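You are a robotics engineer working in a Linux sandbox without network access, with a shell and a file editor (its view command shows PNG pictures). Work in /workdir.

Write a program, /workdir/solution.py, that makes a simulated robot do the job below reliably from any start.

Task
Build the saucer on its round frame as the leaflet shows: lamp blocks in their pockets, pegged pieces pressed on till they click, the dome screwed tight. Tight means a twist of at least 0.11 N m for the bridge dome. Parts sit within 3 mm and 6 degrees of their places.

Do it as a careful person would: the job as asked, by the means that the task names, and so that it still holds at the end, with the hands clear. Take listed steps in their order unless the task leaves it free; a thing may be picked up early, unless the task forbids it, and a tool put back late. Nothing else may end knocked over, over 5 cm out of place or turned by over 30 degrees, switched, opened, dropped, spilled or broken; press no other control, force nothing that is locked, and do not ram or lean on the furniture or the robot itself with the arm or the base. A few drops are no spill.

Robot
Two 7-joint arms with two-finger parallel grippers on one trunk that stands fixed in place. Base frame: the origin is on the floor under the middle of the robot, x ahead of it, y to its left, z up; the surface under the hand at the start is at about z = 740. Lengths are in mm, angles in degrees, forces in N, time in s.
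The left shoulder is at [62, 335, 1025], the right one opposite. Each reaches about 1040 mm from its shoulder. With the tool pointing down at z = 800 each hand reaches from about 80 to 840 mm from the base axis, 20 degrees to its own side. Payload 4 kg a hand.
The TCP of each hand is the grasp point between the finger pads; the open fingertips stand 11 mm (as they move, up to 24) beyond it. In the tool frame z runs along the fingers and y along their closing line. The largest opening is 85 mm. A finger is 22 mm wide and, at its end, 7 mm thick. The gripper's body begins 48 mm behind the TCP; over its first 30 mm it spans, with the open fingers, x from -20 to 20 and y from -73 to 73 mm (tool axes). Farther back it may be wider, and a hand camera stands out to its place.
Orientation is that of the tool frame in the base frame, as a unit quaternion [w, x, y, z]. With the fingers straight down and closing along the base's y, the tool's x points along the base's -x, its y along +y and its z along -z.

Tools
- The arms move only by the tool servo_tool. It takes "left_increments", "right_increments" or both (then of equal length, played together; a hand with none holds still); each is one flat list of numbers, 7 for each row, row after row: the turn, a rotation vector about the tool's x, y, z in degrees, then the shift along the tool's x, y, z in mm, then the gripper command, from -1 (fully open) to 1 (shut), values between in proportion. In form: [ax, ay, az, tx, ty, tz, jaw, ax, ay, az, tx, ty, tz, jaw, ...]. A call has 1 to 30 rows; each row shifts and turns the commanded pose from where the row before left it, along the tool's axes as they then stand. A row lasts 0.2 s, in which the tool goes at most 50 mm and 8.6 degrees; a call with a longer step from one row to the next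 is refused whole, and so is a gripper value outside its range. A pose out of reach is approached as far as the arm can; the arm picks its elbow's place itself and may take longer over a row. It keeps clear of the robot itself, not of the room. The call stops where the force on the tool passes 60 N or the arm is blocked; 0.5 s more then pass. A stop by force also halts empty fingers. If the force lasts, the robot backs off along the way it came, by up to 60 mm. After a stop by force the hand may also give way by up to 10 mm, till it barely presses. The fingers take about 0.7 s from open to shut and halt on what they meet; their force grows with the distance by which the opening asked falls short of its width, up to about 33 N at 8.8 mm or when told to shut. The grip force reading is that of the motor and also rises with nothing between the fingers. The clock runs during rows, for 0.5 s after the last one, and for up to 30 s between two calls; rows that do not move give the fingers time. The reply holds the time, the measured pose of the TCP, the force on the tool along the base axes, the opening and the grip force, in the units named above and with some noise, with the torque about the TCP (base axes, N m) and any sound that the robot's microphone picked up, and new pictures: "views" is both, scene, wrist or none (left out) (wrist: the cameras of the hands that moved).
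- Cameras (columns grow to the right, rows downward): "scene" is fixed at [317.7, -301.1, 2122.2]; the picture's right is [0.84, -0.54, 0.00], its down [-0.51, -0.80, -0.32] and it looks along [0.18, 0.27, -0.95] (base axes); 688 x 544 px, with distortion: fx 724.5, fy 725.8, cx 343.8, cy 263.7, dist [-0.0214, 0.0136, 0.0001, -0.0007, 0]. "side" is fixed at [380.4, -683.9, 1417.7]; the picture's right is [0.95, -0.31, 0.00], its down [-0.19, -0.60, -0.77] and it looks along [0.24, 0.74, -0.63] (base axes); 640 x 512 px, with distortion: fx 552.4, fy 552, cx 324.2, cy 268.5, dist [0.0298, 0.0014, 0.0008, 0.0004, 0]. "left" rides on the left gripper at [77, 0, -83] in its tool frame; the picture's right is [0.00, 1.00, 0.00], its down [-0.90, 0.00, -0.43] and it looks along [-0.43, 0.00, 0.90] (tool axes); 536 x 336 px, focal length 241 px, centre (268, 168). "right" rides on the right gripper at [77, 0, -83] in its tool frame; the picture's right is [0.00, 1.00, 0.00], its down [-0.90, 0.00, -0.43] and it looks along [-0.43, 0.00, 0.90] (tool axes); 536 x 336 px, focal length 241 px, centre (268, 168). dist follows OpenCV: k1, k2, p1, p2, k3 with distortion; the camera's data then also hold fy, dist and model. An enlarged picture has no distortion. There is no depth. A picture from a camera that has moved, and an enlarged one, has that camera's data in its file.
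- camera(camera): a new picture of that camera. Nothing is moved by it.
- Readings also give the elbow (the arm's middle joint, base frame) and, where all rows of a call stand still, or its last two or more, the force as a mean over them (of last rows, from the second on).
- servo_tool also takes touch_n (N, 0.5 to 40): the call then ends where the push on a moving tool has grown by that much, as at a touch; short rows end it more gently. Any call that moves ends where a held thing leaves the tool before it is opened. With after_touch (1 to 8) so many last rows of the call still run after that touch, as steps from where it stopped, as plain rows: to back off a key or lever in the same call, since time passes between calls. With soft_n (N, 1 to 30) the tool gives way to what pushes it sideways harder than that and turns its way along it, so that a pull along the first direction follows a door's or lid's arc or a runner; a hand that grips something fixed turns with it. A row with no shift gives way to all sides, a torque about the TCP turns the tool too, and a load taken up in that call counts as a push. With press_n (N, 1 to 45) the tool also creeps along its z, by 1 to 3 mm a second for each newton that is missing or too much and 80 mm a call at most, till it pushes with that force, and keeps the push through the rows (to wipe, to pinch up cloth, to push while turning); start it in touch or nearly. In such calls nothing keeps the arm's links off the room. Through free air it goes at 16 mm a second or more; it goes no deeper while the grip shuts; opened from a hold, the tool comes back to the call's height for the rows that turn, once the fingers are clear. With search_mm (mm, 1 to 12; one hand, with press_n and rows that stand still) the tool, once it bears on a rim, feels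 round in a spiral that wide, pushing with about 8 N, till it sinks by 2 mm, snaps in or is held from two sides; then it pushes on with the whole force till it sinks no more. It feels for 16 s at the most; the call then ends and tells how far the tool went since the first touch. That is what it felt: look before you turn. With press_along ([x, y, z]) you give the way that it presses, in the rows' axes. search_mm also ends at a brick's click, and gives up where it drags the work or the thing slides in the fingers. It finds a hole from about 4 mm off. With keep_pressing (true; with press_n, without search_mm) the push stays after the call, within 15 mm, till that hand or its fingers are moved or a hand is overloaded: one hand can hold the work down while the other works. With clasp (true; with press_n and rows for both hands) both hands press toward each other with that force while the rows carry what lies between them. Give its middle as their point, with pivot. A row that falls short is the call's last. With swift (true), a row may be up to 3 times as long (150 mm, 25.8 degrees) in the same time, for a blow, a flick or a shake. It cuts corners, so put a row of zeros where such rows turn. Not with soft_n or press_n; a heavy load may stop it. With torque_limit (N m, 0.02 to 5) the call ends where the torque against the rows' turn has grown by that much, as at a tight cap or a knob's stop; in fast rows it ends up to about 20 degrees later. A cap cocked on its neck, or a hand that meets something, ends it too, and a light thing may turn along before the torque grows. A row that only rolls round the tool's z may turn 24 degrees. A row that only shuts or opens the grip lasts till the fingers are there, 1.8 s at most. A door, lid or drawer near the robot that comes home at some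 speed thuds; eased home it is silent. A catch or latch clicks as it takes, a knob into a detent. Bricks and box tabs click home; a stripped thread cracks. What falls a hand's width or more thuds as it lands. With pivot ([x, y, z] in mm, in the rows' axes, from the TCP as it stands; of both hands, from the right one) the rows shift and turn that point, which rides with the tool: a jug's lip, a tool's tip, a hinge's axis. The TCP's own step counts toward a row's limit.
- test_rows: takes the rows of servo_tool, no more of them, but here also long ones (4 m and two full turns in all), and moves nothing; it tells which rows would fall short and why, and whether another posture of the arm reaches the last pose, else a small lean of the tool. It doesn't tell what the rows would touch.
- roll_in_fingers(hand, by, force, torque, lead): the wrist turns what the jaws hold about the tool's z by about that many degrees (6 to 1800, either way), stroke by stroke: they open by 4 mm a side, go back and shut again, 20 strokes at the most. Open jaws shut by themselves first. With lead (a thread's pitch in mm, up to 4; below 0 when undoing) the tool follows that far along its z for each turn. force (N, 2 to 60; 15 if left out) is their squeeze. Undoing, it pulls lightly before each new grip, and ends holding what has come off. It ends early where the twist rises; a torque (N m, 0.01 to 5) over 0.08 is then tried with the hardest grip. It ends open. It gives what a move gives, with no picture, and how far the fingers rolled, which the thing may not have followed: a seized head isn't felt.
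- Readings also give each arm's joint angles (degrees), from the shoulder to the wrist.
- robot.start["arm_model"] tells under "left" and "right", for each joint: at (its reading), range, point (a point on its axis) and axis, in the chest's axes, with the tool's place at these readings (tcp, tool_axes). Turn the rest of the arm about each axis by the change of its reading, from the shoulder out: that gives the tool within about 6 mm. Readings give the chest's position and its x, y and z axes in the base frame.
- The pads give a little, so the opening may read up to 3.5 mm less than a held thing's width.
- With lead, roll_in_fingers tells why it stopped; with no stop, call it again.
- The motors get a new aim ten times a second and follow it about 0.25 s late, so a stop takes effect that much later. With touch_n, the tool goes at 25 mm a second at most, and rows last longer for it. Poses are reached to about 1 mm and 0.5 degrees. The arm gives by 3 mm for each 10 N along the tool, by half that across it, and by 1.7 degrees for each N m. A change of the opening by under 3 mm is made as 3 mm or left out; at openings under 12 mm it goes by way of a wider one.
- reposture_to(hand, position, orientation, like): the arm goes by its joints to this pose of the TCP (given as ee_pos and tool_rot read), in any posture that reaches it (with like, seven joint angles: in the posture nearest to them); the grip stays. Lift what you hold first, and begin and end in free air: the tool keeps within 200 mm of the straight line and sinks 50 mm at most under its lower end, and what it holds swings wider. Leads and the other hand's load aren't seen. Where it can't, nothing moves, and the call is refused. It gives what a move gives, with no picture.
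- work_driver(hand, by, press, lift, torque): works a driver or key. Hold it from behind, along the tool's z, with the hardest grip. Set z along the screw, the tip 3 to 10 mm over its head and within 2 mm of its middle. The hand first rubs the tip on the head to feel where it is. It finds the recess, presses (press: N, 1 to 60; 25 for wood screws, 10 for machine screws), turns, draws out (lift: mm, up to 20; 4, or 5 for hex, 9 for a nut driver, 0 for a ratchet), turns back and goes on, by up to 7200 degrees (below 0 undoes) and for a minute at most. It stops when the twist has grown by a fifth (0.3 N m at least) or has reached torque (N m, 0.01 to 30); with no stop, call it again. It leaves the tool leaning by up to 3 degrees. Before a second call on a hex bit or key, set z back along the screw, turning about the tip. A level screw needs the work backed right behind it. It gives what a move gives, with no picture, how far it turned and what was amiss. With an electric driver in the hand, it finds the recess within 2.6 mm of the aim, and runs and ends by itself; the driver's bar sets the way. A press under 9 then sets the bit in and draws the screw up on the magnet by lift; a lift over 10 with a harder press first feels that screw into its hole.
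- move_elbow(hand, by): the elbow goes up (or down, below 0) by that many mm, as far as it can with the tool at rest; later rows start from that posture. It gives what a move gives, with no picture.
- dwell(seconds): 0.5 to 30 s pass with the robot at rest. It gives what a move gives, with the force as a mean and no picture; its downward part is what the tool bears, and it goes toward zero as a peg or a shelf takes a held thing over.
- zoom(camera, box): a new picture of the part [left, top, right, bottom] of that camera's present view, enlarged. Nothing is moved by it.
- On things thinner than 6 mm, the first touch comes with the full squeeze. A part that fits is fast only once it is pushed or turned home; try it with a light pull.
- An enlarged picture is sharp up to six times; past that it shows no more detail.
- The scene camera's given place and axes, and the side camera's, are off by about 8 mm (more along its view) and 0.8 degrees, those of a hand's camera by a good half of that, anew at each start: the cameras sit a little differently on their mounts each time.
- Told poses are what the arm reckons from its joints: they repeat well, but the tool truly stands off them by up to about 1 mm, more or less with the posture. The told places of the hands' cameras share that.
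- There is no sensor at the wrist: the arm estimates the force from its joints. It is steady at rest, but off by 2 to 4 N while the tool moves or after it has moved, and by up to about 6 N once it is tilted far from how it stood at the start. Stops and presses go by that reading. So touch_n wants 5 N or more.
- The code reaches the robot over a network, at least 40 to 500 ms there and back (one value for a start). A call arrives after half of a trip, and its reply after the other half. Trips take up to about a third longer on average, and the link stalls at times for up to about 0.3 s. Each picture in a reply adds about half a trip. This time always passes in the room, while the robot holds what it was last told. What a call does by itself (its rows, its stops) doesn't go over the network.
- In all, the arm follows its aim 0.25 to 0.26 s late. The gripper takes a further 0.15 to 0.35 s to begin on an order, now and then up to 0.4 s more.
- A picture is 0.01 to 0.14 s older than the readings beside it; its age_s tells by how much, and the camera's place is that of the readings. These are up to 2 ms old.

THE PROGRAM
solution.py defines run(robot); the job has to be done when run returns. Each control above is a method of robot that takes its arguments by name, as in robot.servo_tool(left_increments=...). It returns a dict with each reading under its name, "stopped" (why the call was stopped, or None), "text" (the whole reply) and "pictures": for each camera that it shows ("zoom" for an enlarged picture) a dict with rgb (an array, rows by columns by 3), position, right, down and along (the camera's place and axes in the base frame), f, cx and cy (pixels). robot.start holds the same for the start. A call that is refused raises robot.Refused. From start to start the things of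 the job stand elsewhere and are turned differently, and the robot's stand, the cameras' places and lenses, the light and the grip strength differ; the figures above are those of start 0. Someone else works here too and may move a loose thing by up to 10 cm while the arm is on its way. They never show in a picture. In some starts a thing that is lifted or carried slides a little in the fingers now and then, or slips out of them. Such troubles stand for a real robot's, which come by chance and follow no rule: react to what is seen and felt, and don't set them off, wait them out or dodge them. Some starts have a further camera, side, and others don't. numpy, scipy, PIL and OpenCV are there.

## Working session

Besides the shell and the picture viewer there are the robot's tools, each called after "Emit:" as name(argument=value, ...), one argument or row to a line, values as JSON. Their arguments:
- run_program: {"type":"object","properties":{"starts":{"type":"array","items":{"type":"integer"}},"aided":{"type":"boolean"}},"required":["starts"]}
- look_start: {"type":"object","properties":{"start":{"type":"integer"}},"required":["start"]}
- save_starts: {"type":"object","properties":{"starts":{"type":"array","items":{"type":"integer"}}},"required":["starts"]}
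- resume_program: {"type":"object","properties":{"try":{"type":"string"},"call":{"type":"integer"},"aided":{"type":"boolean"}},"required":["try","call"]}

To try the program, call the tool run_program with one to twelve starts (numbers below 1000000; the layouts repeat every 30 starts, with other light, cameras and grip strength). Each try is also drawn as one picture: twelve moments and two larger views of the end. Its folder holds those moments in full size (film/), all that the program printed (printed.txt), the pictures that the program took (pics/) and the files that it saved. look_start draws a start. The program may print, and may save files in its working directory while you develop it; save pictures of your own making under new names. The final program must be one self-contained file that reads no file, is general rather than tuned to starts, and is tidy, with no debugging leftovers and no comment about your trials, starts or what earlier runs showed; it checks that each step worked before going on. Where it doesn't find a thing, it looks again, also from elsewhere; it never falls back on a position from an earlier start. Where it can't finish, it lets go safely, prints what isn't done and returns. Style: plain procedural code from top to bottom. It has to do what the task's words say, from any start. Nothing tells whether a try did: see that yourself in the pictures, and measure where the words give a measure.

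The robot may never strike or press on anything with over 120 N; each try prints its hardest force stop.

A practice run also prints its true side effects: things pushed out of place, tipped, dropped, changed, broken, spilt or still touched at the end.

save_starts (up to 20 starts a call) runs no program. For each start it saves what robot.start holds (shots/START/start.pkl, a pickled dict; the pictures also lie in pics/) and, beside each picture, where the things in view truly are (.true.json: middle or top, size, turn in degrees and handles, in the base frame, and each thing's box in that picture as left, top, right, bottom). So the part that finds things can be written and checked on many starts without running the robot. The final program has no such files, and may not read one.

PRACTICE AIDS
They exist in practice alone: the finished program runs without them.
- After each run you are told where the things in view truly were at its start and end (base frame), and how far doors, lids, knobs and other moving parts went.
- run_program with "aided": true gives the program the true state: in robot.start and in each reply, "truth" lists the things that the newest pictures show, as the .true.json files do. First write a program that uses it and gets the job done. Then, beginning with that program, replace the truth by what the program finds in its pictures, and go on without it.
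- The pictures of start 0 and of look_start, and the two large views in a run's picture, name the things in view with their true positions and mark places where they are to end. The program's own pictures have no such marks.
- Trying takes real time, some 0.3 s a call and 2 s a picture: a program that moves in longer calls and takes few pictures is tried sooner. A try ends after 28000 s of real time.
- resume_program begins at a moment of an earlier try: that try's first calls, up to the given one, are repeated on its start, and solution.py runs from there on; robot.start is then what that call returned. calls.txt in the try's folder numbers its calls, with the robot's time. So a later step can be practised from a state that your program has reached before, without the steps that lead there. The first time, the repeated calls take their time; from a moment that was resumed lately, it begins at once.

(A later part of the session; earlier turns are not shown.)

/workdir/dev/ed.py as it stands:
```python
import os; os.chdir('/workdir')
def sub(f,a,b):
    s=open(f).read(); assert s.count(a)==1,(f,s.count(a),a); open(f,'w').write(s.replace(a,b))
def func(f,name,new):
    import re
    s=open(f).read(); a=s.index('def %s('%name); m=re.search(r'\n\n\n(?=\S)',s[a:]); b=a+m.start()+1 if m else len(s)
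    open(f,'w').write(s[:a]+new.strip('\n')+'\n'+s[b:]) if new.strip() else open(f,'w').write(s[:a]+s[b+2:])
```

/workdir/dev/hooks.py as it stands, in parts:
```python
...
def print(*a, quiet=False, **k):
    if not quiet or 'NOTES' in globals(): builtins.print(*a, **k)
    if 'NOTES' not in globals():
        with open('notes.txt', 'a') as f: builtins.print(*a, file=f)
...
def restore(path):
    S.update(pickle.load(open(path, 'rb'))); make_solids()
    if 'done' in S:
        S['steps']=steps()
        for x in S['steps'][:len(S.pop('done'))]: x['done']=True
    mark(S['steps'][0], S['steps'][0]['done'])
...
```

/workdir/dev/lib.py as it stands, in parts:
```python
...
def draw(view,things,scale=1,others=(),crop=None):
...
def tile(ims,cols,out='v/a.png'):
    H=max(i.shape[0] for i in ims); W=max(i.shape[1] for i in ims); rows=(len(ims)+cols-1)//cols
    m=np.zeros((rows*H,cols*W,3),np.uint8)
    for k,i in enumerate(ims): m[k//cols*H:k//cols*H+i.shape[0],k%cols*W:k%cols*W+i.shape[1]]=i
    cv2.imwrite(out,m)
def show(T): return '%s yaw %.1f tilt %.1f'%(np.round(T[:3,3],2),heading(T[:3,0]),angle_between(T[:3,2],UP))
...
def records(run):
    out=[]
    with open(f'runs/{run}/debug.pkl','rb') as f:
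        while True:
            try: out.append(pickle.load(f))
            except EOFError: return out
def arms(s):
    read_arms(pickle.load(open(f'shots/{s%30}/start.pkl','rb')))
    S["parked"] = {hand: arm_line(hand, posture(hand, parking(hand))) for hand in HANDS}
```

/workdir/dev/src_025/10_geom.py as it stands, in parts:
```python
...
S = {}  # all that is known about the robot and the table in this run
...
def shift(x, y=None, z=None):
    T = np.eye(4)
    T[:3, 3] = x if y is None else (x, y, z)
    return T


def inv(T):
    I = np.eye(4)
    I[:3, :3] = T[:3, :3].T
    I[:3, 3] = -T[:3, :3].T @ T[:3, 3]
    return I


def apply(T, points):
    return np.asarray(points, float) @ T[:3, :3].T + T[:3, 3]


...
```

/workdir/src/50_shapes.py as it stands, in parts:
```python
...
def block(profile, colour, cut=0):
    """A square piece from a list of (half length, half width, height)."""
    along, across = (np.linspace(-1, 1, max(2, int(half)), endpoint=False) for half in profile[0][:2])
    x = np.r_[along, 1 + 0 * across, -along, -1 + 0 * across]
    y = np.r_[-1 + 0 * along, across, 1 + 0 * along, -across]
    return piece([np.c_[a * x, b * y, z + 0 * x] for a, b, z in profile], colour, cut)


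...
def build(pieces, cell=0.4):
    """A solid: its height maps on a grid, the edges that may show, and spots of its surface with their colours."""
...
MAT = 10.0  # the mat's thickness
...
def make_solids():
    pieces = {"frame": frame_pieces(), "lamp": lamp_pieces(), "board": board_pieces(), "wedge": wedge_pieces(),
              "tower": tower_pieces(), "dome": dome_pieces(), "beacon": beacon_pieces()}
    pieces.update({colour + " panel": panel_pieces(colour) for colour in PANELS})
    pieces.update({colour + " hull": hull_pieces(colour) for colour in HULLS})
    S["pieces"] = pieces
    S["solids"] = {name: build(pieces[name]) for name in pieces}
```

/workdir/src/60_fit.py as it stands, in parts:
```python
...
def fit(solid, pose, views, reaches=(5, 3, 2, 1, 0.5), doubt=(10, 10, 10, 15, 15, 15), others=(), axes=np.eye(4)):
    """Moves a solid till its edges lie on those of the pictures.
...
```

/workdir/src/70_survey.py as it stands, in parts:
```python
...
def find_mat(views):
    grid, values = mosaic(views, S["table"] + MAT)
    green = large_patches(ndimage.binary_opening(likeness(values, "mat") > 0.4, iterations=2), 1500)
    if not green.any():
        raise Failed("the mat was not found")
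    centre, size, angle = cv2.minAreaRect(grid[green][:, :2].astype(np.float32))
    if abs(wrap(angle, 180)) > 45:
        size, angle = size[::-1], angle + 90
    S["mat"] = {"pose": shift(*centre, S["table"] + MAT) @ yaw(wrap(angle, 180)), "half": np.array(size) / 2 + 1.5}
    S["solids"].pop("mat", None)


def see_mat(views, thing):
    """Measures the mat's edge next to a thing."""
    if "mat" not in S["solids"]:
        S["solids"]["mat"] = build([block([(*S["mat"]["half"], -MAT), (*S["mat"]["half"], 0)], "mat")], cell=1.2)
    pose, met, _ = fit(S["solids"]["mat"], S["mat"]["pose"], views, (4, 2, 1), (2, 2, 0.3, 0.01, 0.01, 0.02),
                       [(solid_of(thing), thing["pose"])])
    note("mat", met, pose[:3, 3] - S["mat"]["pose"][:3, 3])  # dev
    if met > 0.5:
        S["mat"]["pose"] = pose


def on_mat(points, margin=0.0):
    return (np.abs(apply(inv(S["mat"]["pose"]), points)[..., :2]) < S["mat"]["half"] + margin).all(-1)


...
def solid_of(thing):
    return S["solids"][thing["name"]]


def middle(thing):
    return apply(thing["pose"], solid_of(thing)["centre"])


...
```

```bash
cd /workdir && grep -n "no way" runs/027_start366/notes.txt | head -2; awk '/^5 lamp/{f=1} f' runs/027_start366/notes.txt | head -24 | cut -c1-200; grep -n "no way" -B3 runs/027_start366/notes.txt | head -12 | cut -c1-200; cat dev/lib.py | head -70
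```

```text
131:lamp: no way to grip it was found
176:lamp: no way to grip it was found
5 lamp t 569.8 cpu 54
    inspect lamp right 0.85 [0.85, 0.85, 0.69, 0.63, 0.51, 0.42, 0.39, 0.36] [315.31, 0.63, 744.02] 86.0
    mat 0.28 [0.85, -0.0, 0.0]
    sits 121.19 -14.66 85.99
lamp: no way to grip it was found
    inspect lamp right 0.85 [0.85, 0.85, 0.67, 0.64, 0.49, 0.44, 0.37, 0.35] [315.61, 0.51, 744.33] 86.63
    mat 0.29 [1.07, -0.0, 0.0]
    sits 121.24 -14.34 86.59
lamp: no way to grip it was found
    found frame 0.89 [518.31, 60.19, 748.74] 0.16 0.64
    found yellow panel 0.92 [357.29, 464.13, 754.47] 2.3
    found blue panel 0.96 [664.39, 460.74, 754.54] 12.51
    found red panel 0.95 [487.1, 272.49, 759.84] 1.06
    found orange panel 0.91 [643.41, 258.23, 758.08] 0.59
    found green panel 0.95 [487.07, 412.75, 757.73] 1.17
    found teal hull 0.76 [519.89, -145.54, 765.48] 0.37
    found purple hull 0.97 [649.69, -225.36, 763.07] 10.95
    found black panel 0.99 [389.01, 272.78, 759.24] 2.09
    found white hull 0.99 [388.79, -171.11, 763.66] 2.77
    found tower 0.9 [544.41, -289.86, 777.37] 0.32
    found board 0.87 [437.52, -325.3, 758.27] 1.52
    found dome 0.72 [675.95, -56.91, 745.97] 6.28
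    inspect beacon right 0.77 [0.77, 0.77, 0.55, 0.53, 0.53, 0.51, 0.51, 0.45] [655.01, -156.29, 745.52] 1.43
    mat 0.7 [-0.01, -0.0, -0.05]
128-    inspect lamp left 0.87 [0.87, 0.87, 0.64, 0.51, 0.46, 0.43, 0.41] [316.61, 0.7, 745.32] 90.55
129-    mat 0.32 [1.66, -0.0, 0.01]
130-    sits 196.79 -14.76 102.82
131:lamp: no way to grip it was found
--
173-    inspect lamp right 0.85 [0.85, 0.85, 0.69, 0.63, 0.51, 0.42, 0.39, 0.36] [315.31, 0.63, 744.02] 86.0
174-    mat 0.28 [0.85, -0.0, 0.0]
175-    sits 121.19 -14.66 85.99
176:lamp: no way to grip it was found
177-    inspect lamp right 0.85 [0.85, 0.85, 0.67, 0.64, 0.49, 0.44, 0.37, 0.35] [315.61, 0.51, 744.33] 86.63
178-    mat 0.29 [1.07, -0.0, 0.0]
179-    sits 121.24 -14.34 86.59
import pickle,sys,glob,time,json,os
os.chdir('/workdir')
exec(compile(''.join(open(f).read() for f in sorted(glob.glob('src/*.py'))),'solution_dev','exec'))
np.set_printoptions(precision=2,suppress=True,linewidth=160)
S['mount']={h:MOUNT for h in HANDS}
S['table']=740.0
def old_view(f,hand='right',gap=85):
    p=pickle.load(open(f,'rb'))
    p=p[0] if isinstance(p,(tuple,list)) else p
    told=shift(p['position']); told[:3,:3]=Rotation.from_matrix(np.stack([p['right'],p['down'],p['along']],1)).as_matrix()
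    return dict(hand=hand,tool=told@inv(MOUNT),gap=gap,f=p['f'],rgb=p['rgb'],centre=np.array([p['cx'],p['cy']])-.5)
def draw(view,things,scale=1,others=(),crop=None):
    im=cv2.resize(view['rgb'][:,:,::-1],None,fx=scale,fy=scale,interpolation=cv2.INTER_CUBIC).copy()
    al=[]
    for solid,pose in things:
        e=visible_edges(solid,pose,view,others,most=5000)
        for (u,v),c in zip(project(view,apply(pose,e[0])),e[2]):
            al.append((u*scale,v*scale))
            cv2.circle(im,(int(((u+.5)*scale-.5)*16),int(((v+.5)*scale-.5)*16)),12,(255,0,255) if c>.6 else (255,255,0),-1,cv2.LINE_AA,4)
    if crop and al:
        c=((np.min(al,0)+np.max(al,0))/2).astype(int); im=cv2.getRectSubPix(im,crop,(float(c[0]),float(c[1])))
    return im
def tile(ims,cols,out='v/a.png'):
    H=max(i.shape[0] for i in ims); W=max(i.shape[1] for i in ims); rows=(len(ims)+cols-1)//cols
    m=np.zeros((rows*H,cols*W,3),np.uint8)
    for k,i in enumerate(ims): m[k//cols*H:k//cols*H+i.shape[0],k%cols*W:k%cols*W+i.shape[1]]=i
    cv2.imwrite(out,m)
def show(T): return '%s yaw %.1f tilt %.1f'%(np.round(T[:3,3],2),heading(T[:3,0]),angle_between(T[:3,2],UP))
SURV=(18,20,22,23,26,4,5,21,28,29,15,11)
def truth(s): return json.load(open(f'shots/{s%30}/pics/000_scene.true.json'))['things']
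def tname(n):
    w=n.split()
    return w[0]+' panel' if 'panel' in n else w[0]+' hull' if 'hull' in n else 'lamp' if 'lamp' in n else 'tower' if 'tower' in n else n
def tpose(t):
    n=tname(t['name']); a=90+PANELS[n.split()[0]] if 'panel' in n else 90+HULLS[n.split()[0]] if 'hull' in n else 0
    p=apply(yaw(a),S['solids'][n]['points']); c=(p.min(0)+p.max(0))/2
    return shift(t['centre'])@yaw(t['yaw'])@shift(-c)@yaw(a)
def best_views(V,p,k=3,margin=30):
    out=[]
    for v in V:
        uv=project(v,p)
        if (uv>margin).all() and (uv<np.array([536,336])-margin).all(): out.append((np.hypot(*(camera_pose(v)[:2,3]-p[:2])),v))
    return [v for d,v in sorted(out,key=lambda x:x[0])[:k]]
NOTES=1
exec(open('dev/hooks.py').read())
def keep(*a): pass
S.update(bad_grips=[],steps=steps(),loose=[],leaflet=np.zeros((0,3)),busy=set())
def records(run):
    out=[]
    with open(f'runs/{run}/debug.pkl','rb') as f:
        while True:
            try: out.append(pickle.load(f))
            except EOFError: return out
def arms(s):
    read_arms(pickle.load(open(f'shots/{s%30}/start.pkl','rb')))
    S["parked"] = {hand: arm_line(hand, posture(hand, parking(hand))) for hand in HANDS}
```

```bash
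cd /workdir && ls runs/027_start366/pics | tail -4; ls runs/027_start366
```

```text
593_zoom.json
593_zoom.png
596_zoom.json
596_zoom.png
calls.txt
cp00.pkl
cp01.pkl
cp02.pkl
cp03.pkl
cp04.pkl
cp05.pkl
debug.pkl
elbows.txt
film
film.png
notes.txt
pics
printed.txt
solution.py
state.pkl
```

```bash
cd /workdir && cat > dev/t40.py <<'EOF'
exec(open('dev/lib.py').read())
run=sys.argv[1]
make_solids(); restore(f'runs/{run}/cp05.pkl'); arms(int(run.split('start')[1]))
R=[r for r in records(run) if r[0]=='inspect' and r[1]=='lamp']
print(len(R))
print('mat',show(S['mat']['pose']),S['mat']['half'], S['table'])
ims=[]
for r in R[-3:]:
    sc,pose=r[3][0]
    print(sc,show(pose), apply(pose,S['solids']['lamp']['centre']), pose[:3,:3].round(2).tolist())
    for v in r[2]: ims.append(draw(v,[(S['solids']['lamp'],pose)],1))
tile(ims,2)
EOF
OMP_NUM_THREADS=1 python3 dev/t40.py 027_start366
```

```text
36
mat [485.38  61.   749.53] yaw -0.0 tilt 0.0 [161.5 420.5] 739.5820012012676
0.8621296667253734 [320.56   3.56 742.94] yaw 120.3 tilt 91.3 [315.23   0.68 742.7 ] [[-0.51, 0.01, -0.86], [0.86, 0.03, -0.5], [0.02, -1.0, -0.02]]
0.8457708039396831 [320.73   3.72 743.28] yaw 120.4 tilt 86.1 [315.4    0.83 743.59] [[-0.51, -0.06, -0.86], [0.86, -0.04, -0.5], [-0.01, -1.0, 0.07]]
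0.8424262351387105 [320.58   3.65 743.69] yaw -59.7 tilt 86.0 [315.46   0.43 744.22] [[0.5, 0.06, -0.86], [-0.86, 0.03, -0.5], [-0.01, 1.0, 0.07]]
```

View /workdir/v/a.png

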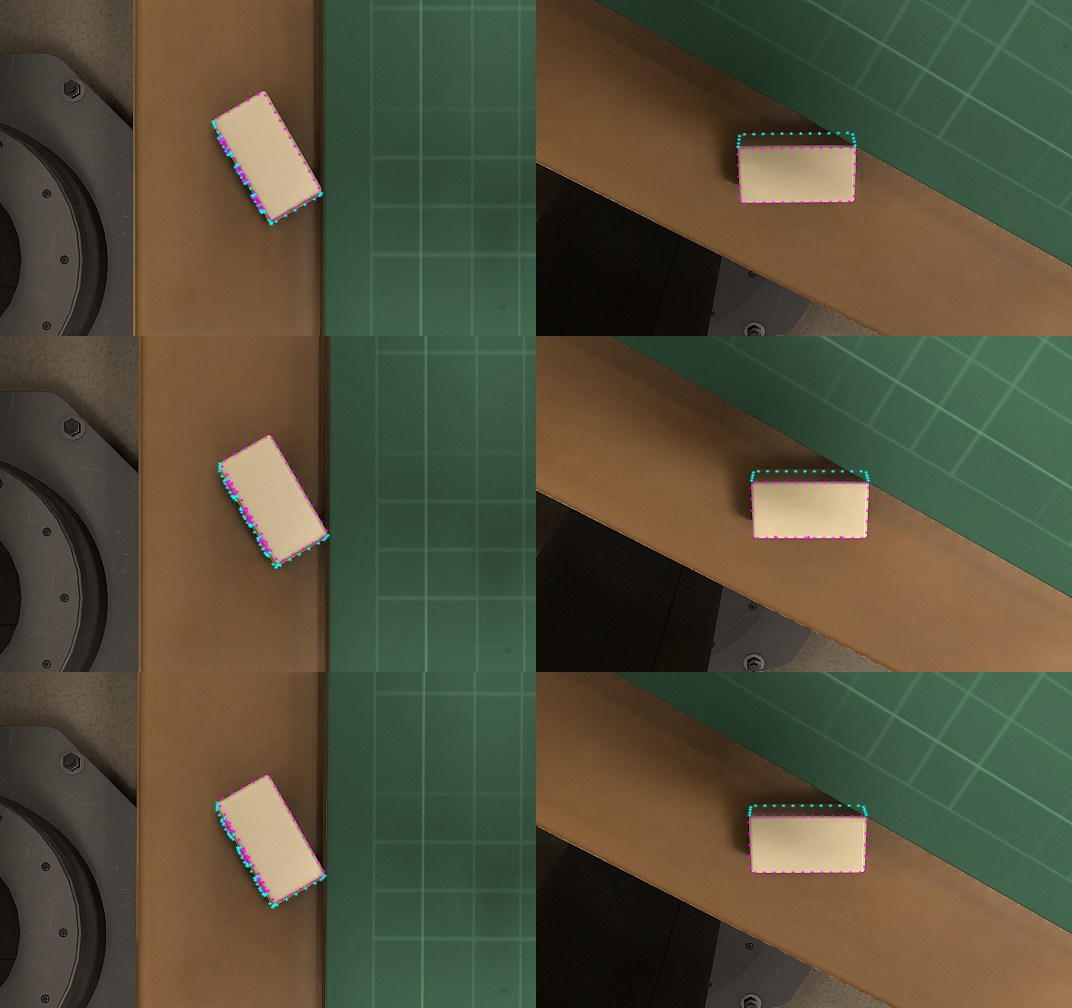

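```bash
cd /workdir && cat > dev/t41.py <<'EOF'
exec(open('dev/lib.py').read())
run=sys.argv[1]
make_solids(); restore(f'runs/{run}/cp05.pkl'); arms(int(run.split('start')[1]))
R=[r for r in records(run) if r[0]=='inspect' and r[1]=='lamp']
r=R[-1]; views=r[2]; sc,pose=r[3][0]
thing={'name':'lamp','pose':pose}
M=build([block([(*S["mat"]["half"], -MAT), (*S["mat"]["half"], 0)], "mat")], cell=1.2)
ims=[]
for dx in (0,3):
    p,met,_=fit(M,shift(dx,0,0)@S['mat']['pose'],views,(4,2,1),(2,2,.3,.01,.01,.02),[(solid_of(thing),pose)])
    print(met,p[:3,3]-S['mat']['pose'][:3,3], p[0,3]-S['mat']['half'][0])
    for v in views: ims.append(draw(v,[(M,p)],1.5))
tile(ims,2)
EOF
OMP_NUM_THREADS=1 python3 dev/t41.py 027_start366; grep -h "^    mat" runs/027_*/notes.txt | awk '{print $2}' | sort -n | awk '{a[NR]=$1} END{for(i=1;i<=NR;i+=int(NR/25)) printf "%s ", a[i]; print NR}'; for s in 302 366 464 497 592; do echo == $s; grep -h "^    mat" runs/027_start$s/notes.txt | head -14 | cut -c9- | tr '\n' ';'; done
```

```text
0.3130777375867866 [ 0.91 -0.    0.  ] 324.78332661858855
0.7590627623725568 [ 3.2  -0.   -0.02] 327.0753908442955
0.25 0.29 0.32 0.34 0.53 0.58 0.63 0.66 0.69 0.71 0.72 0.74 0.76 0.77 0.79 0.8 0.82 0.84 0.85 0.86 0.88 0.9 0.91 0.92 0.96 0.97 208
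== 302
0.55 [0.0, 0.08, -0.0];0.76 [0.78, -0.0, -0.07];0.56 [-0.22, 0.0, 0.06];0.47 [1.48, -0.01, 0.01];0.79 [-0.13, 0.0, 0.01];0.63 [0.35, -0.0, 0.06];0.66 [-0.68, 0.0, -0.03];0.44 [0.24, -0.0, 0.02];0.78 [0.89, -0.0, 0.02];0.62 [-0.23, 0.0, 0.06];0.84 [0.39, -0.0, 0.09];0.69 [0.0, 0.03, 0.0];0.55 [0.65, -0.0, 0.0];0.52 [0.97, -0.01, 0.0];== 366
0.67 [-2.62, 0.0, -0.05];0.31 [0.91, -0.0, 0.0];0.33 [1.29, -0.0, 0.0];0.34 [0.66, -0.0, 0.0];0.32 [1.66, -0.0, 0.01];0.28 [0.85, -0.0, 0.0];0.29 [1.07, -0.0, 0.0];0.7 [-0.01, -0.0, -0.05];0.29 [0.99, -0.0, 0.0];0.33 [1.03, -0.0, 0.0];0.32 [1.08, -0.0, 0.0];0.29 [1.1, -0.0, 0.0];0.73 [-0.15, -0.0, 0.03];0.29 [1.37, 0.0, 0.0];== 464
0.65 [1.19, 0.0, -0.01];0.53 [0.69, 0.0, 0.08];0.72 [-0.23, -0.0, 0.04];0.59 [0.07, 0.0, 0.05];0.66 [-0.37, -0.0, 0.02];0.79 [0.36, 0.0, 0.02];0.73 [0.28, 0.0, 0.06];0.92 [-1.71, -0.0, -0.01];0.77 [1.35, 1.48, 0.06];0.67 [-1.41, 0.17, 0.07];0.68 [1.56, 0.0, -0.01];0.56 [-0.01, -0.0, 0.03];0.73 [-1.4, -0.0, 0.05];0.72 [0.01, -0.0, 0.12];== 497
0.91 [-1.11, 0.29, -0.07];0.96 [0.42, 0.0, 0.0];0.6 [0.25, 0.0, 0.0];0.83 [-0.34, -0.0, 0.02];0.98 [0.08, 0.0, -0.0];0.72 [0.35, 0.0, 0.04];0.97 [-0.46, -0.0, -0.01];0.97 [0.07, 0.0, -0.01];0.97 [-0.07, -0.0, -0.01];0.96 [-0.41, 0.1, 0.01];0.97 [0.38, -0.22, -0.01];0.82 [0.15, 0.0, -0.0];0.91 [-0.13, 0.07, -0.02];0.81 [0.04, 0.0, 0.01];== 592
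0.91 [-1.52, 0.0, -0.04];0.8 [-0.39, 0.0, -0.08];0.76 [0.46, -0.0, -0.03];0.87 [-0.1, 0.0, -0.07];0.81 [0.13, 0.0, 0.1];0.77 [-0.26, -0.0, -0.09];0.72 [0.31, 0.0, 0.12];0.74 [-0.15, -0.0, -0.03];0.84 [-0.5, -1.24, 0.03];0.77 [2.91, 0.7, 0.08];0.84 [0.08, -0.0, 0.1];0.76 [-2.6, 0.0, 0.03];0.72 [-0.0, -0.33, -0.0];0.93 [3.29, -0.0, -0.05];
```

View /workdir/v/a.png

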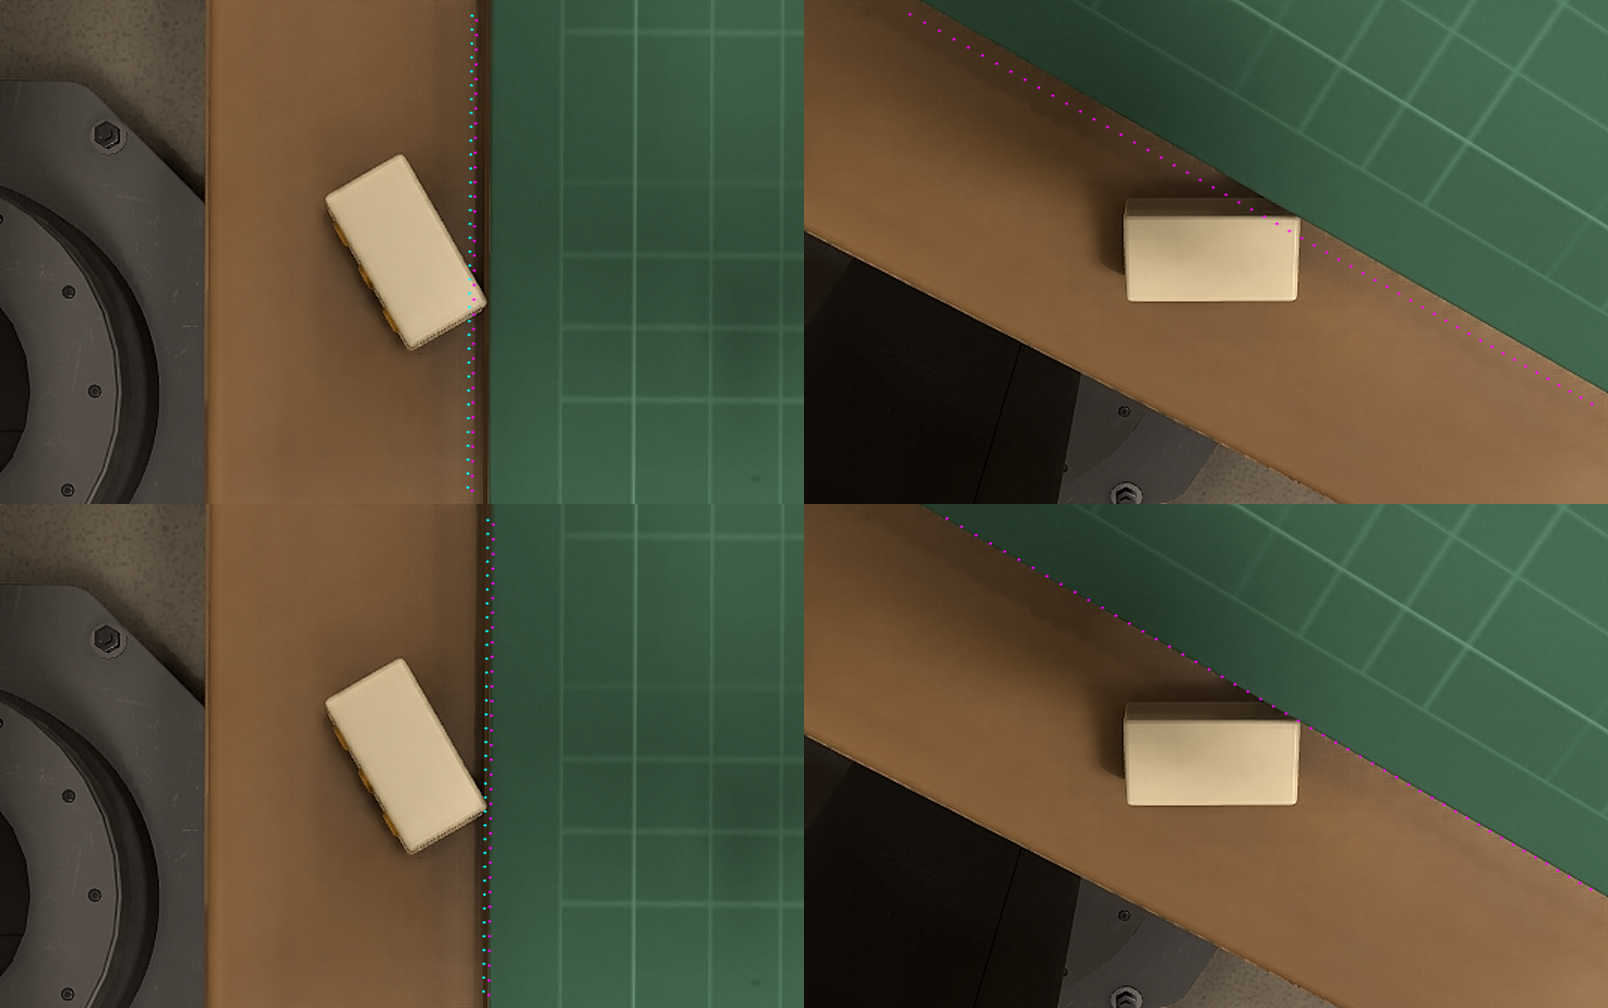

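```bash
cd /workdir && python3 - <<'EOF'
exec(open('dev/ed.py').read())
func('src/70_survey.py', 'see_mat', '''
def see_mat(views, thing):
    """Measures the mat's edge next to a thing.  The opposite edge stays where it is."""
    mat, hiding = S["mat"], [(solid_of(thing), thing["pose"])]
    solid = build([block([(*mat["half"], -MAT), (*mat["half"], 0)], "mat")], cell=1.2)
    starts = [shift(mm, mm, 0) @ mat["pose"] for mm in (0, -2.5, 2.5)]
    pose, met, _ = max((fit(solid, start, views, (3, 2, 1), (2, 2, 0.3, 0.01, 0.01, 0.02), hiding) for start in starts),
                       key=lambda result: result[1])
    place = apply(inv(mat["pose"]), middle(thing))[:2]
    gone = (inv(mat["pose"]) @ pose)[:2, 3] * (np.abs(place) > mat["half"] - solid_of(thing)["size"] - 15)
    note("mat", met, gone)  # dev
    if met > 0.5:
        mat.update(pose=mat["pose"] @ shift(*gone / 2, 0), half=mat["half"] + np.sign(place) * gone / 2)
''')
sub('src/70_survey.py', '''    S["solids"].pop("mat", None)
''', '')
EOF
cat > dev/t42.py <<'EOF'
exec(open('dev/lib.py').read())
for run in sys.argv[1:]:
    make_solids(); restore(f'runs/{run}/cp00.pkl'); arms(int(run.split('start')[1]))
    print(run, S['mat']['pose'][:2,3]-S['mat']['half'], S['mat']['pose'][:2,3]+S['mat']['half'])
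    out=[]
    def note(*a): out.append('%.2f %s'%(a[1],np.round(a[2],1).tolist()))
    t=time.process_time(); n=0
    for r in [r for r in records(run) if r[0]=='inspect'][:40]:
        views=r[2]; sc,pose=max(r[3],key=lambda e:e[0]); thing={'name':r[1],'pose':pose}; c=middle(thing); size=solid_of(thing)['size']
        if sc>.62 and on_mat(c,size+12) and not on_mat(c,-size): see_mat(views,thing); n+=1
    print('; '.join(out)); print('  ->', S['mat']['pose'][:2,3]-S['mat']['half'], S['mat']['pose'][:2,3]+S['mat']['half'], 2*S['mat']['half'], (time.process_time()-t)/max(n,1))
EOF
OMP_NUM_THREADS=1 python3 dev/t42.py 027_start366 027_start302 027_start464 027_start592
```

```text
027_start366 [ 323.88 -359.5 ] [646.88 481.5 ]
0.68 [-0.0, 0.0]; 0.76 [4.1, 0.0]; 0.79 [-0.1, 0.0]; 0.80 [-0.0, 0.0]; 0.64 [0.2, 0.0]; 0.75 [-1.0, -0.0]; 0.74 [0.1, -0.0]; 0.71 [0.0, 0.0]; 0.78 [-0.2, -0.0]; 0.69 [0.4, 0.0]; 0.76 [-0.2, -0.0]; 0.75 [0.1, -0.0]; 0.74 [-0.2, 0.0]; 0.79 [-0.2, -0.0]; 0.71 [-0.1, -0.0]; 0.67 [0.2, -0.0]; 0.76 [-0.3, -0.0]; 0.72 [0.2, -0.0]; 0.76 [0.2, 0.0]; 0.76 [-0.1, -0.0]; 0.71 [0.1, -0.0]; 0.73 [-0.2, -0.0]; 0.75 [0.0, -0.0]; 0.66 [0.1, -0.0]; 0.67 [0.1, -0.0]; 0.59 [0.1, -0.0]; 0.73 [-0.1, -0.0]; 0.70 [-0.1, 0.0]; 0.68 [-0.1, -0.0]
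  -> [ 327.2 -359.5] [646.74 481.5 ] [319.54 841.  ] 0.06356974913793104
027_start302 [ 379.05 -358.06] [699.31 482.29]
0.56 [-0.0, -0.1]; 0.76 [-0.0, -0.0]; 0.60 [-0.2, -0.0]; 0.57 [0.1, -0.0]; 0.79 [-0.2, 0.0]; 0.67 [0.5, 0.0]; 0.69 [-0.9, -0.0]; 0.53 [2.9, 0.0]; 0.78 [-1.9, -0.0]; 0.62 [-0.3, -0.0]; 0.83 [0.5, 0.0]; 0.69 [0.0, 0.1]; 0.56 [-0.9, -0.0]; 0.64 [0.2, 0.0]; 0.49 [0.8, 0.0]; 0.62 [-0.0, -0.2]; 0.78 [-2.0, -1.2]; 0.74 [-0.0, -0.2]
  -> [ 378.77 -358.18] [697.29 480.94] [318.52 839.11] 0.06732776016666667
027_start464 [ 428.23 -409.5 ] [749.23 429.5 ]
0.65 [-0.3, -0.0]; 0.58 [0.5, 0.0]; 0.73 [-0.2, -0.0]; 0.60 [0.0, 0.0]; 0.67 [-0.4, -0.0]; 0.79 [0.4, 0.0]; 0.72 [0.3, 0.0]; 0.92 [-1.7, 0.0]; 0.77 [1.4, 2.3]; 0.66 [-1.6, -0.5]; 0.66 [0.1, -0.0]; 0.73 [0.2, -0.0]; 0.73 [-0.0, -0.0]; 0.68 [-0.1, -0.0]; 0.66 [-0.1, -0.0]; 0.65 [-0.0, -0.0]; 0.70 [0.0, -0.3]; 0.85 [-1.4, -0.0]; 0.83 [-1.1, -0.0]; 0.92 [-0.2, -0.0]; 0.89 [0.0, -0.4]; 0.82 [0.1, -0.0]
  -> [ 426.65 -409.88] [746.57 430.99] [319.91 840.86] 0.07215727995454545
027_start592 [ 428.95 -457.5 ] [745.95 381.5 ]
0.93 [-0.0, -0.0]; 0.84 [-0.3, 0.0]; 0.78 [0.5, -0.0]; 0.88 [-0.1, 0.0]; 0.82 [0.1, 0.0]; 0.79 [-0.3, 0.0]; 0.73 [0.2, -0.0]; 0.76 [-0.2, -0.0]; 0.83 [-0.4, -1.3]; 0.76 [2.4, 0.0]; 0.83 [0.0, -0.0]; 0.74 [0.3, 0.0]; 0.77 [0.0, 0.6]; 0.93 [0.7, 0.0]; 0.82 [-0.0, -1.8]; 0.97 [0.0, -0.0]; 0.73 [-0.1, -0.0]
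  -> [ 428.78 -459.31] [748.96 380.78] [320.19 840.09] 0.06838990088235289
```

```bash
cd /workdir && sed -n '/^0 lamp/,/^6 board/p' runs/027_start302/notes.txt | grep -vE "found (yellow|blue|red|orange|green|teal|purple|black|white|tower|board|dome|beacon|wedge)|^    (room|frame|align|sits|placed|end|touch)" | cut -c1-150 | head -120
```

```text
0 lamp t 225.6 cpu 36
    inspect lamp right 0.81 [0.81, 0.81, 0.7, 0.51, 0.5, 0.5, 0.48, 0.46] [370.47, -33.02, 748.92] 4.83
    mat 0.66 [-0.68, 0.0, -0.03]
    detour [('right', 24, 18.0, [424.0, -31.0, 749.0], 0)]
    pregrasp right 18.0 33 0.51 0.21 [0.42, -0.0, -0.02]
lamp: it is no longer where it was
    inspect lamp right 0.73 [0.7, 0.67, 0.61, 0.59, 0.59, 0.57, 0.55, 0.53] [383.84, -104.75, 760.54] 1.43
    mat 0.44 [0.24, -0.0, 0.02]
    pregrasp left 0 25 0.23 0.83 [0.9, 1.84, -0.24]
    down None [-0.4, 0.38, 0.87] [1.2, -0.9, 1.8]
    gap 9.2 9 [1.3, -1.0, 2.1]
    held 8.9 0.68 [-8.29, 0.04, 3.62] [0.03, -0.37, 0.04]
    held 8.9 0.42 [3.76, -0.06, 3.73] [0.03, -0.56, -0.09]
    held 8.9 0.44 [0.01, -0.05, 0.03] [-0.0, -0.08, -0.01]
1 lamp t 287.1 cpu 43
    inspect lamp left 0.91 [0.91, 0.91, 0.63, 0.61, 0.61, 0.6, 0.57, 0.48] [398.18, 69.62, 757.08] 0.22
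    pregrasp left 0 25 0.36 0.97 [0.14, 0.09, -0.03]
    down None [0.23, 0.44, -0.85] [1.2, 1.5, 0.5]
    gap 9.2 9 [0.7, 1.6, 0.2]
    held 9.2 0.54 [-0.29, 0.13, -0.09] [0.11, 0.43, 0.04]
    held 9.2 0.79 [-0.08, -0.02, 0.09] [0.08, 0.5, 0.05]
    held 9.2 0.78 [-0.05, 0.01, 0.02] [0.04, 0.15, 0.02]
2 lamp t 318.5 cpu 45
    inspect lamp right 0.71 [0.71, 0.7, 0.67, 0.59, 0.58, 0.52, 0.45, 0.43] [367.93, -215.77, 745.26] 91.32
    mat 0.78 [0.89, -0.0, 0.02]
    detour [('right', 24, 21.0, [420.0, -45.0, 753.0], 90)]
    pregrasp right 21.0 33 0.36 0.51 [0.38, 1.05, 0.01]
    down None [-0.25, 1.22, 0.82] [-0.8, 0.6, 0.3]
    gap 24.1 24 [-0.6, 0.6, 0.3]
    held 24.1 0.37 [0.26, 0.01, -0.02] [-0.1, -1.06, 0.14]
    held 24.1 0.48 [-1.67, -0.18, 5.26] [-0.05, -25.29, -0.0]
    lowered None [1.25, -1.65, -0.07] [-0.2, -0.6, 2.2] 26.35 90.0
    inspect lamp left 0.86 [0.78, 0.78, 0.6, 0.49, 0.39, 0.39, 0.34, 0.32] [362.57, 111.64, 751.5] 93.18
    mat 0.62 [-0.23, 0.0, 0.06]
    detour [('left', 9, 15.0, [402.0, 39.0, 754.0], 25)]
    pregrasp left 15.0 25 0.16 0.69 [-0.86, -0.03, -0.02]
    down None [-0.06, -0.16, 0.68] [-0.1, 0.6, 1.7]
    gap 8.9 9 [0.0, 0.6, 1.6]
    held 8.9 0.38 [-0.06, -0.03, 0.1] [0.0, -0.39, -0.01]
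    held 8.9 0.83 [-0.16, 0.02, -0.16] [-0.03, 1.16, 0.01]
    lowered None [-0.16, -0.01, 1.15] [-2.2, 0.4, 5.1] 64.22 25.0
    reposture_to left
    inspect lamp left 0.92 [0.92, 0.92, 0.61, 0.58, 0.57, 0.57, 0.52, 0.45] [402.13, 39.11, 756.16] 0.45
    pregrasp left 0 25 0.11 0.96 [-0.41, -0.01, 0.11]
    down None [-0.14, -0.63, 0.45] [1.3, -1.3, 0.5]
    gap 9.2 9 [-0.8, 0.5, -1.9]
    held 9.2 0.59 [-0.71, 0.06, -0.45] [0.12, 0.4, -0.04]
    held 9.2 0.53 [-0.1, 0.01, 0.06] [0.04, 0.05, -0.03]
    held 9.2 0.54 [-0.06, 0.02, 0.01] [0.04, -0.42, -0.02]
    press 10 ['the left tool went since the first touch: [-1.8, 0.4, -3.0]'] [0.4, 1.5, 0.8] 8.9 455.3
3 lamp t 460.8 cpu 52
    inspect lamp left 0.85 [0.85, 0.85, 0.7, 0.69, 0.5, 0.46, 0.44, 0.4] [426.03, -40.5, 754.73] 86.62
    detour [('right', 24, 18.0, [422.0, -41.0, 751.0], 25)]
    pregrasp right 18.0 40 0.36 0.45 [-0.93, -0.57, -0.12]
lamp: it is no longer where it was
    inspect lamp right 0.82 [0.82, 0.81, 0.65, 0.51, 0.37, 0.35, 0.34, 0.34] [361.63, -158.43, 750.12] 91.77
    mat 0.84 [0.39, -0.0, 0.09]
    pregrasp left 30 25 59.7 0.6 [1.44, -0.44, 0.14]
    down None [-0.84, 0.17, -1.07] [-2.3, 0.1, 1.5]
    gap 9.2 9 [-2.4, -2.4, 2.8]
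    held 9.2 0.81 [8.31, 0.02, -1.35] [-0.09, 25.18, 0.09]
    held 9.2 0.82 [0.27, -0.06, 0.22] [-0.09, 0.43, 0.03]
lamp: it does not lie right in the fingers
    lowered None [0.28, 0.25, -0.33] [-0.9, 2.0, 1.0] 45.6 10.0
    inspect lamp left 0.46 [0.46, 0.46, 0.41, 0.4, 0.39, 0.36, 0.26] [358.45, -57.71, 747.17] 1.73
    found frame 0.84 [571.2, 61.7, 749.71] -0.42 0.6
    inspect wedge right 0.71 [0.71, 0.71, 0.54, 0.54, 0.5, 0.42, 0.38] [568.28, -412.89, 757.52] 127.13
    mat 0.69 [0.0, 0.03, 0.0]
    inspect lamp right 0.86 [0.86, 0.8, 0.71, 0.68, 0.48, 0.46, 0.42, 0.38] [425.07, -39.73, 754.5] 88.14
    found lamp 0.77 [425.07, -39.73, 754.51] 90.0
    inspect lamp right 0.86 [0.86, 0.86, 0.7, 0.54, 0.51, 0.5, 0.49, 0.48] [358.88, -71.35, 747.87] 5.58
    mat 0.55 [0.65, -0.0, 0.0]
    found lamp 0.72 [358.88, -71.35, 747.87] 5.58
    inspect lamp left 0.96 [0.96, 0.96, 0.67, 0.63, 0.61, 0.59, 0.59, 0.48] [424.57, 144.64, 756.9] 0.15
    found lamp 0.6 [424.57, 144.64, 756.9] 0.0
    inspect lamp left 0.93 [0.93, 0.93, 0.49, 0.49, 0.49, 0.48, 0.46, 0.43] [424.6, 144.63, 756.45] 0.33
    pregrasp left 0 25 0.26 0.93 [-0.23, -0.03, 0.06]
    down None [-0.91, 0.75, -0.57] [-0.4, 0.1, 1.8]
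    gap 8.9 9 [-0.3, -0.2, 1.0]
    held 8.9 0.7 [-0.51, 0.0, -0.56] [-0.03, -0.57, 0.09]
    held 8.9 0.78 [-0.05, 0.03, 0.02] [-0.01, -0.1, 0.04]
    held 8.9 0.82 [-0.08, -0.03, 0.05] [0.05, -0.1, -0.02]
    held 8.9 0.78 [-0.04, -0.0, 0.08] [-0.03, 0.13, -0.0]
4 lamp t 683.9 cpu 84
    inspect lamp right 0.85 [0.85, 0.7, 0.68, 0.6, 0.54, 0.53, 0.53, 0.5] [359.67, -71.85, 749.53] 5.74
    mat 0.52 [0.97, -0.01, 0.0]
    pregrasp right 0 25 6.03 0.82 [-1.45, -1.7, -0.25]
    down None [-0.27, 0.06, -0.09] [-0.7, -1.2, 0.3]
    !! stopped servo_tool stopped in row 2 (right hand): the held thing left the tool; the commanded pose is now the measured one
    gap 0.0 9 [0.8, -0.6, 2.5]
lamp: the fingers missed it
    inspect lamp right 0.83 [0.83, 0.79, 0.7, 0.7, 0.52, 0.5, 0.5, 0.49] [426.41, -40.08, 757.54] 92.05
    detour [('right', 24, 18.0, [424.0, -42.0, 751.0], 25)]
    pregrasp right 18.0 40 0.57 0.42 [-1.87, -1.15, -0.14]
lamp: it is no longer where it was
    inspect lamp right 0.88 [0.88, 0.88, 0.7, 0.54, 0.51, 0.49, 0.47, 0.47] [359.62, -71.26, 747.18] 5.18
    mat 0.49 [-1.52, 0.01, 0.02]
    pregrasp right 0 18 5.67 0.88 [-0.3, -1.27, -0.2]
    down None [0.0, 0.85, 1.82] [-0.9, -0.8, 0.9]
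    gap 9.2 9 [-1.1, -0.9, 0.8]
    held 9.2 0.73 [0.65, -0.41, 0.55] [-0.31, 0.28, 0.14]
    held 9.2 0.48 [0.06, 0.01, 0.15] [-0.08, 0.37, 0.05]
    held 9.2 0.47 [0.03, -0.0, 0.13] [-0.04, 0.34, 0.02]
5 lamp t 780.3 cpu 89
    inspect lamp right 0.84 [0.83, 0.8, 0.67, 0.64, 0.53, 0.53, 0.47, 0.45] [426.27, -40.08, 757.35] 90.26
    detour [('right', 24, 18.0, [424.0, -42.0, 751.0], 25)]
    pregrasp right 18.0 40 0.23 0.43 [-1.67, -1.21, -0.12]
lamp: it is no longer where it was
    inspect lamp right 0.83 [0.83, 0.79, 0.71, 0.64, 0.47, 0.46, 0.44, 0.42] [424.55, -39.16, 753.41] 87.32
    detour [('right', 24, 18.0, [424.0, -41.0, 751.0], 25)]
    pregrasp right 18.0 40 0.23 0.74 [0.15, -2.03, -0.05]
    down None [-0.11, -0.29, 0.88] [0.8, -2.8, 0.6]
    gap 24.1 24 [0.5, -2.6, 0.5]
    held 24.1 0.45 [-0.24, -0.2, -0.08] [0.03, 0.25, -0.13]
    held 24.1 0.83 [-0.14, -0.19, -0.15] [0.04, 1.76, -0.11]
    lowered stopped in row 7 (right hand): the force on the tool changed by as much as was asked; the commanded pose now lies on the row's line, as fa
    reposture_to right
    inspect lamp right 0.81 [0.81, 0.69, 0.6, 0.59, 0.55, 0.55, 0.51, 0.51] [423.01, -41.47, 759.09] 1.69
    pregrasp right 0 25 0.41 0.43 [0.1, -0.59, 0.01]
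lamp: it is no longer where it was
```

```bash
cd /workdir && cat > dev/t43.py <<'EOF'
exec(open('dev/lib.py').read())
run=sys.argv[1]; most=float(sys.argv[2])
make_solids(); restore(f'runs/{run}/cp00.pkl'); arms(int(run.split('start')[1]))
ims=[]
R=records(run)
for i,r in enumerate(R):
    if r[0]=='pregrasp':
        name,view,pose=r[1:4]; S['mount']=r[-1]['mount']
        met=fit(S['solids'][name],pose,[view],(.5,),(.1,.1,.1,.1,.1,.1))[1]
        if met<most:
            q=[x for x in R[:i] if x[0]=='inspect' and x[1]==name][-1]; p0=max(q[3],key=lambda e:e[0])[1]
            print(len(ims)//3,name,met,show(pose),show(p0))
            ims+= [draw(v,[(S['solids'][name],p0)],1,crop=(330,250)) for v in q[2]]+[draw(view,[(S['solids'][name],pose)],1,crop=(330,250))]
tile(ims,6)
EOF
OMP_NUM_THREADS=1 python3 dev/t43.py 027_start302 0.52
```

```text
0 lamp 0.20622458502937785 [370.98 -33.21 742.83] yaw 91.3 tilt 0.0 [371.08 -33.14 742.89] yaw 91.5 tilt 4.8
1 lamp 0.5086812668669117 [ 362.47 -216.38  745.16] yaw 104.0 tilt 90.0 [ 362.08 -217.41  745.3 ] yaw 103.8 tilt 91.3
2 lamp 0.4521450495866858 [430.42 -38.17 754.71] yaw 120.5 tilt 90.0 [431.35 -37.6  754.47] yaw 120.4 tilt 86.6
3 lamp 0.4225611364166189 [429.69 -38.03 757.3 ] yaw -60.0 tilt 90.0 [431.56 -36.88 757.66] yaw -60.0 tilt 92.1
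4 lamp 0.4352086715363076 [429.74 -38.07 757.13] yaw -59.9 tilt 90.0 [431.42 -36.88 757.28] yaw -60.0 tilt 90.3
5 lamp 0.44633192646383 [423.31 -42.27 753.1 ] yaw 89.8 tilt 0.0 [423.28 -41.72 753.03] yaw 89.9 tilt 1.7
```

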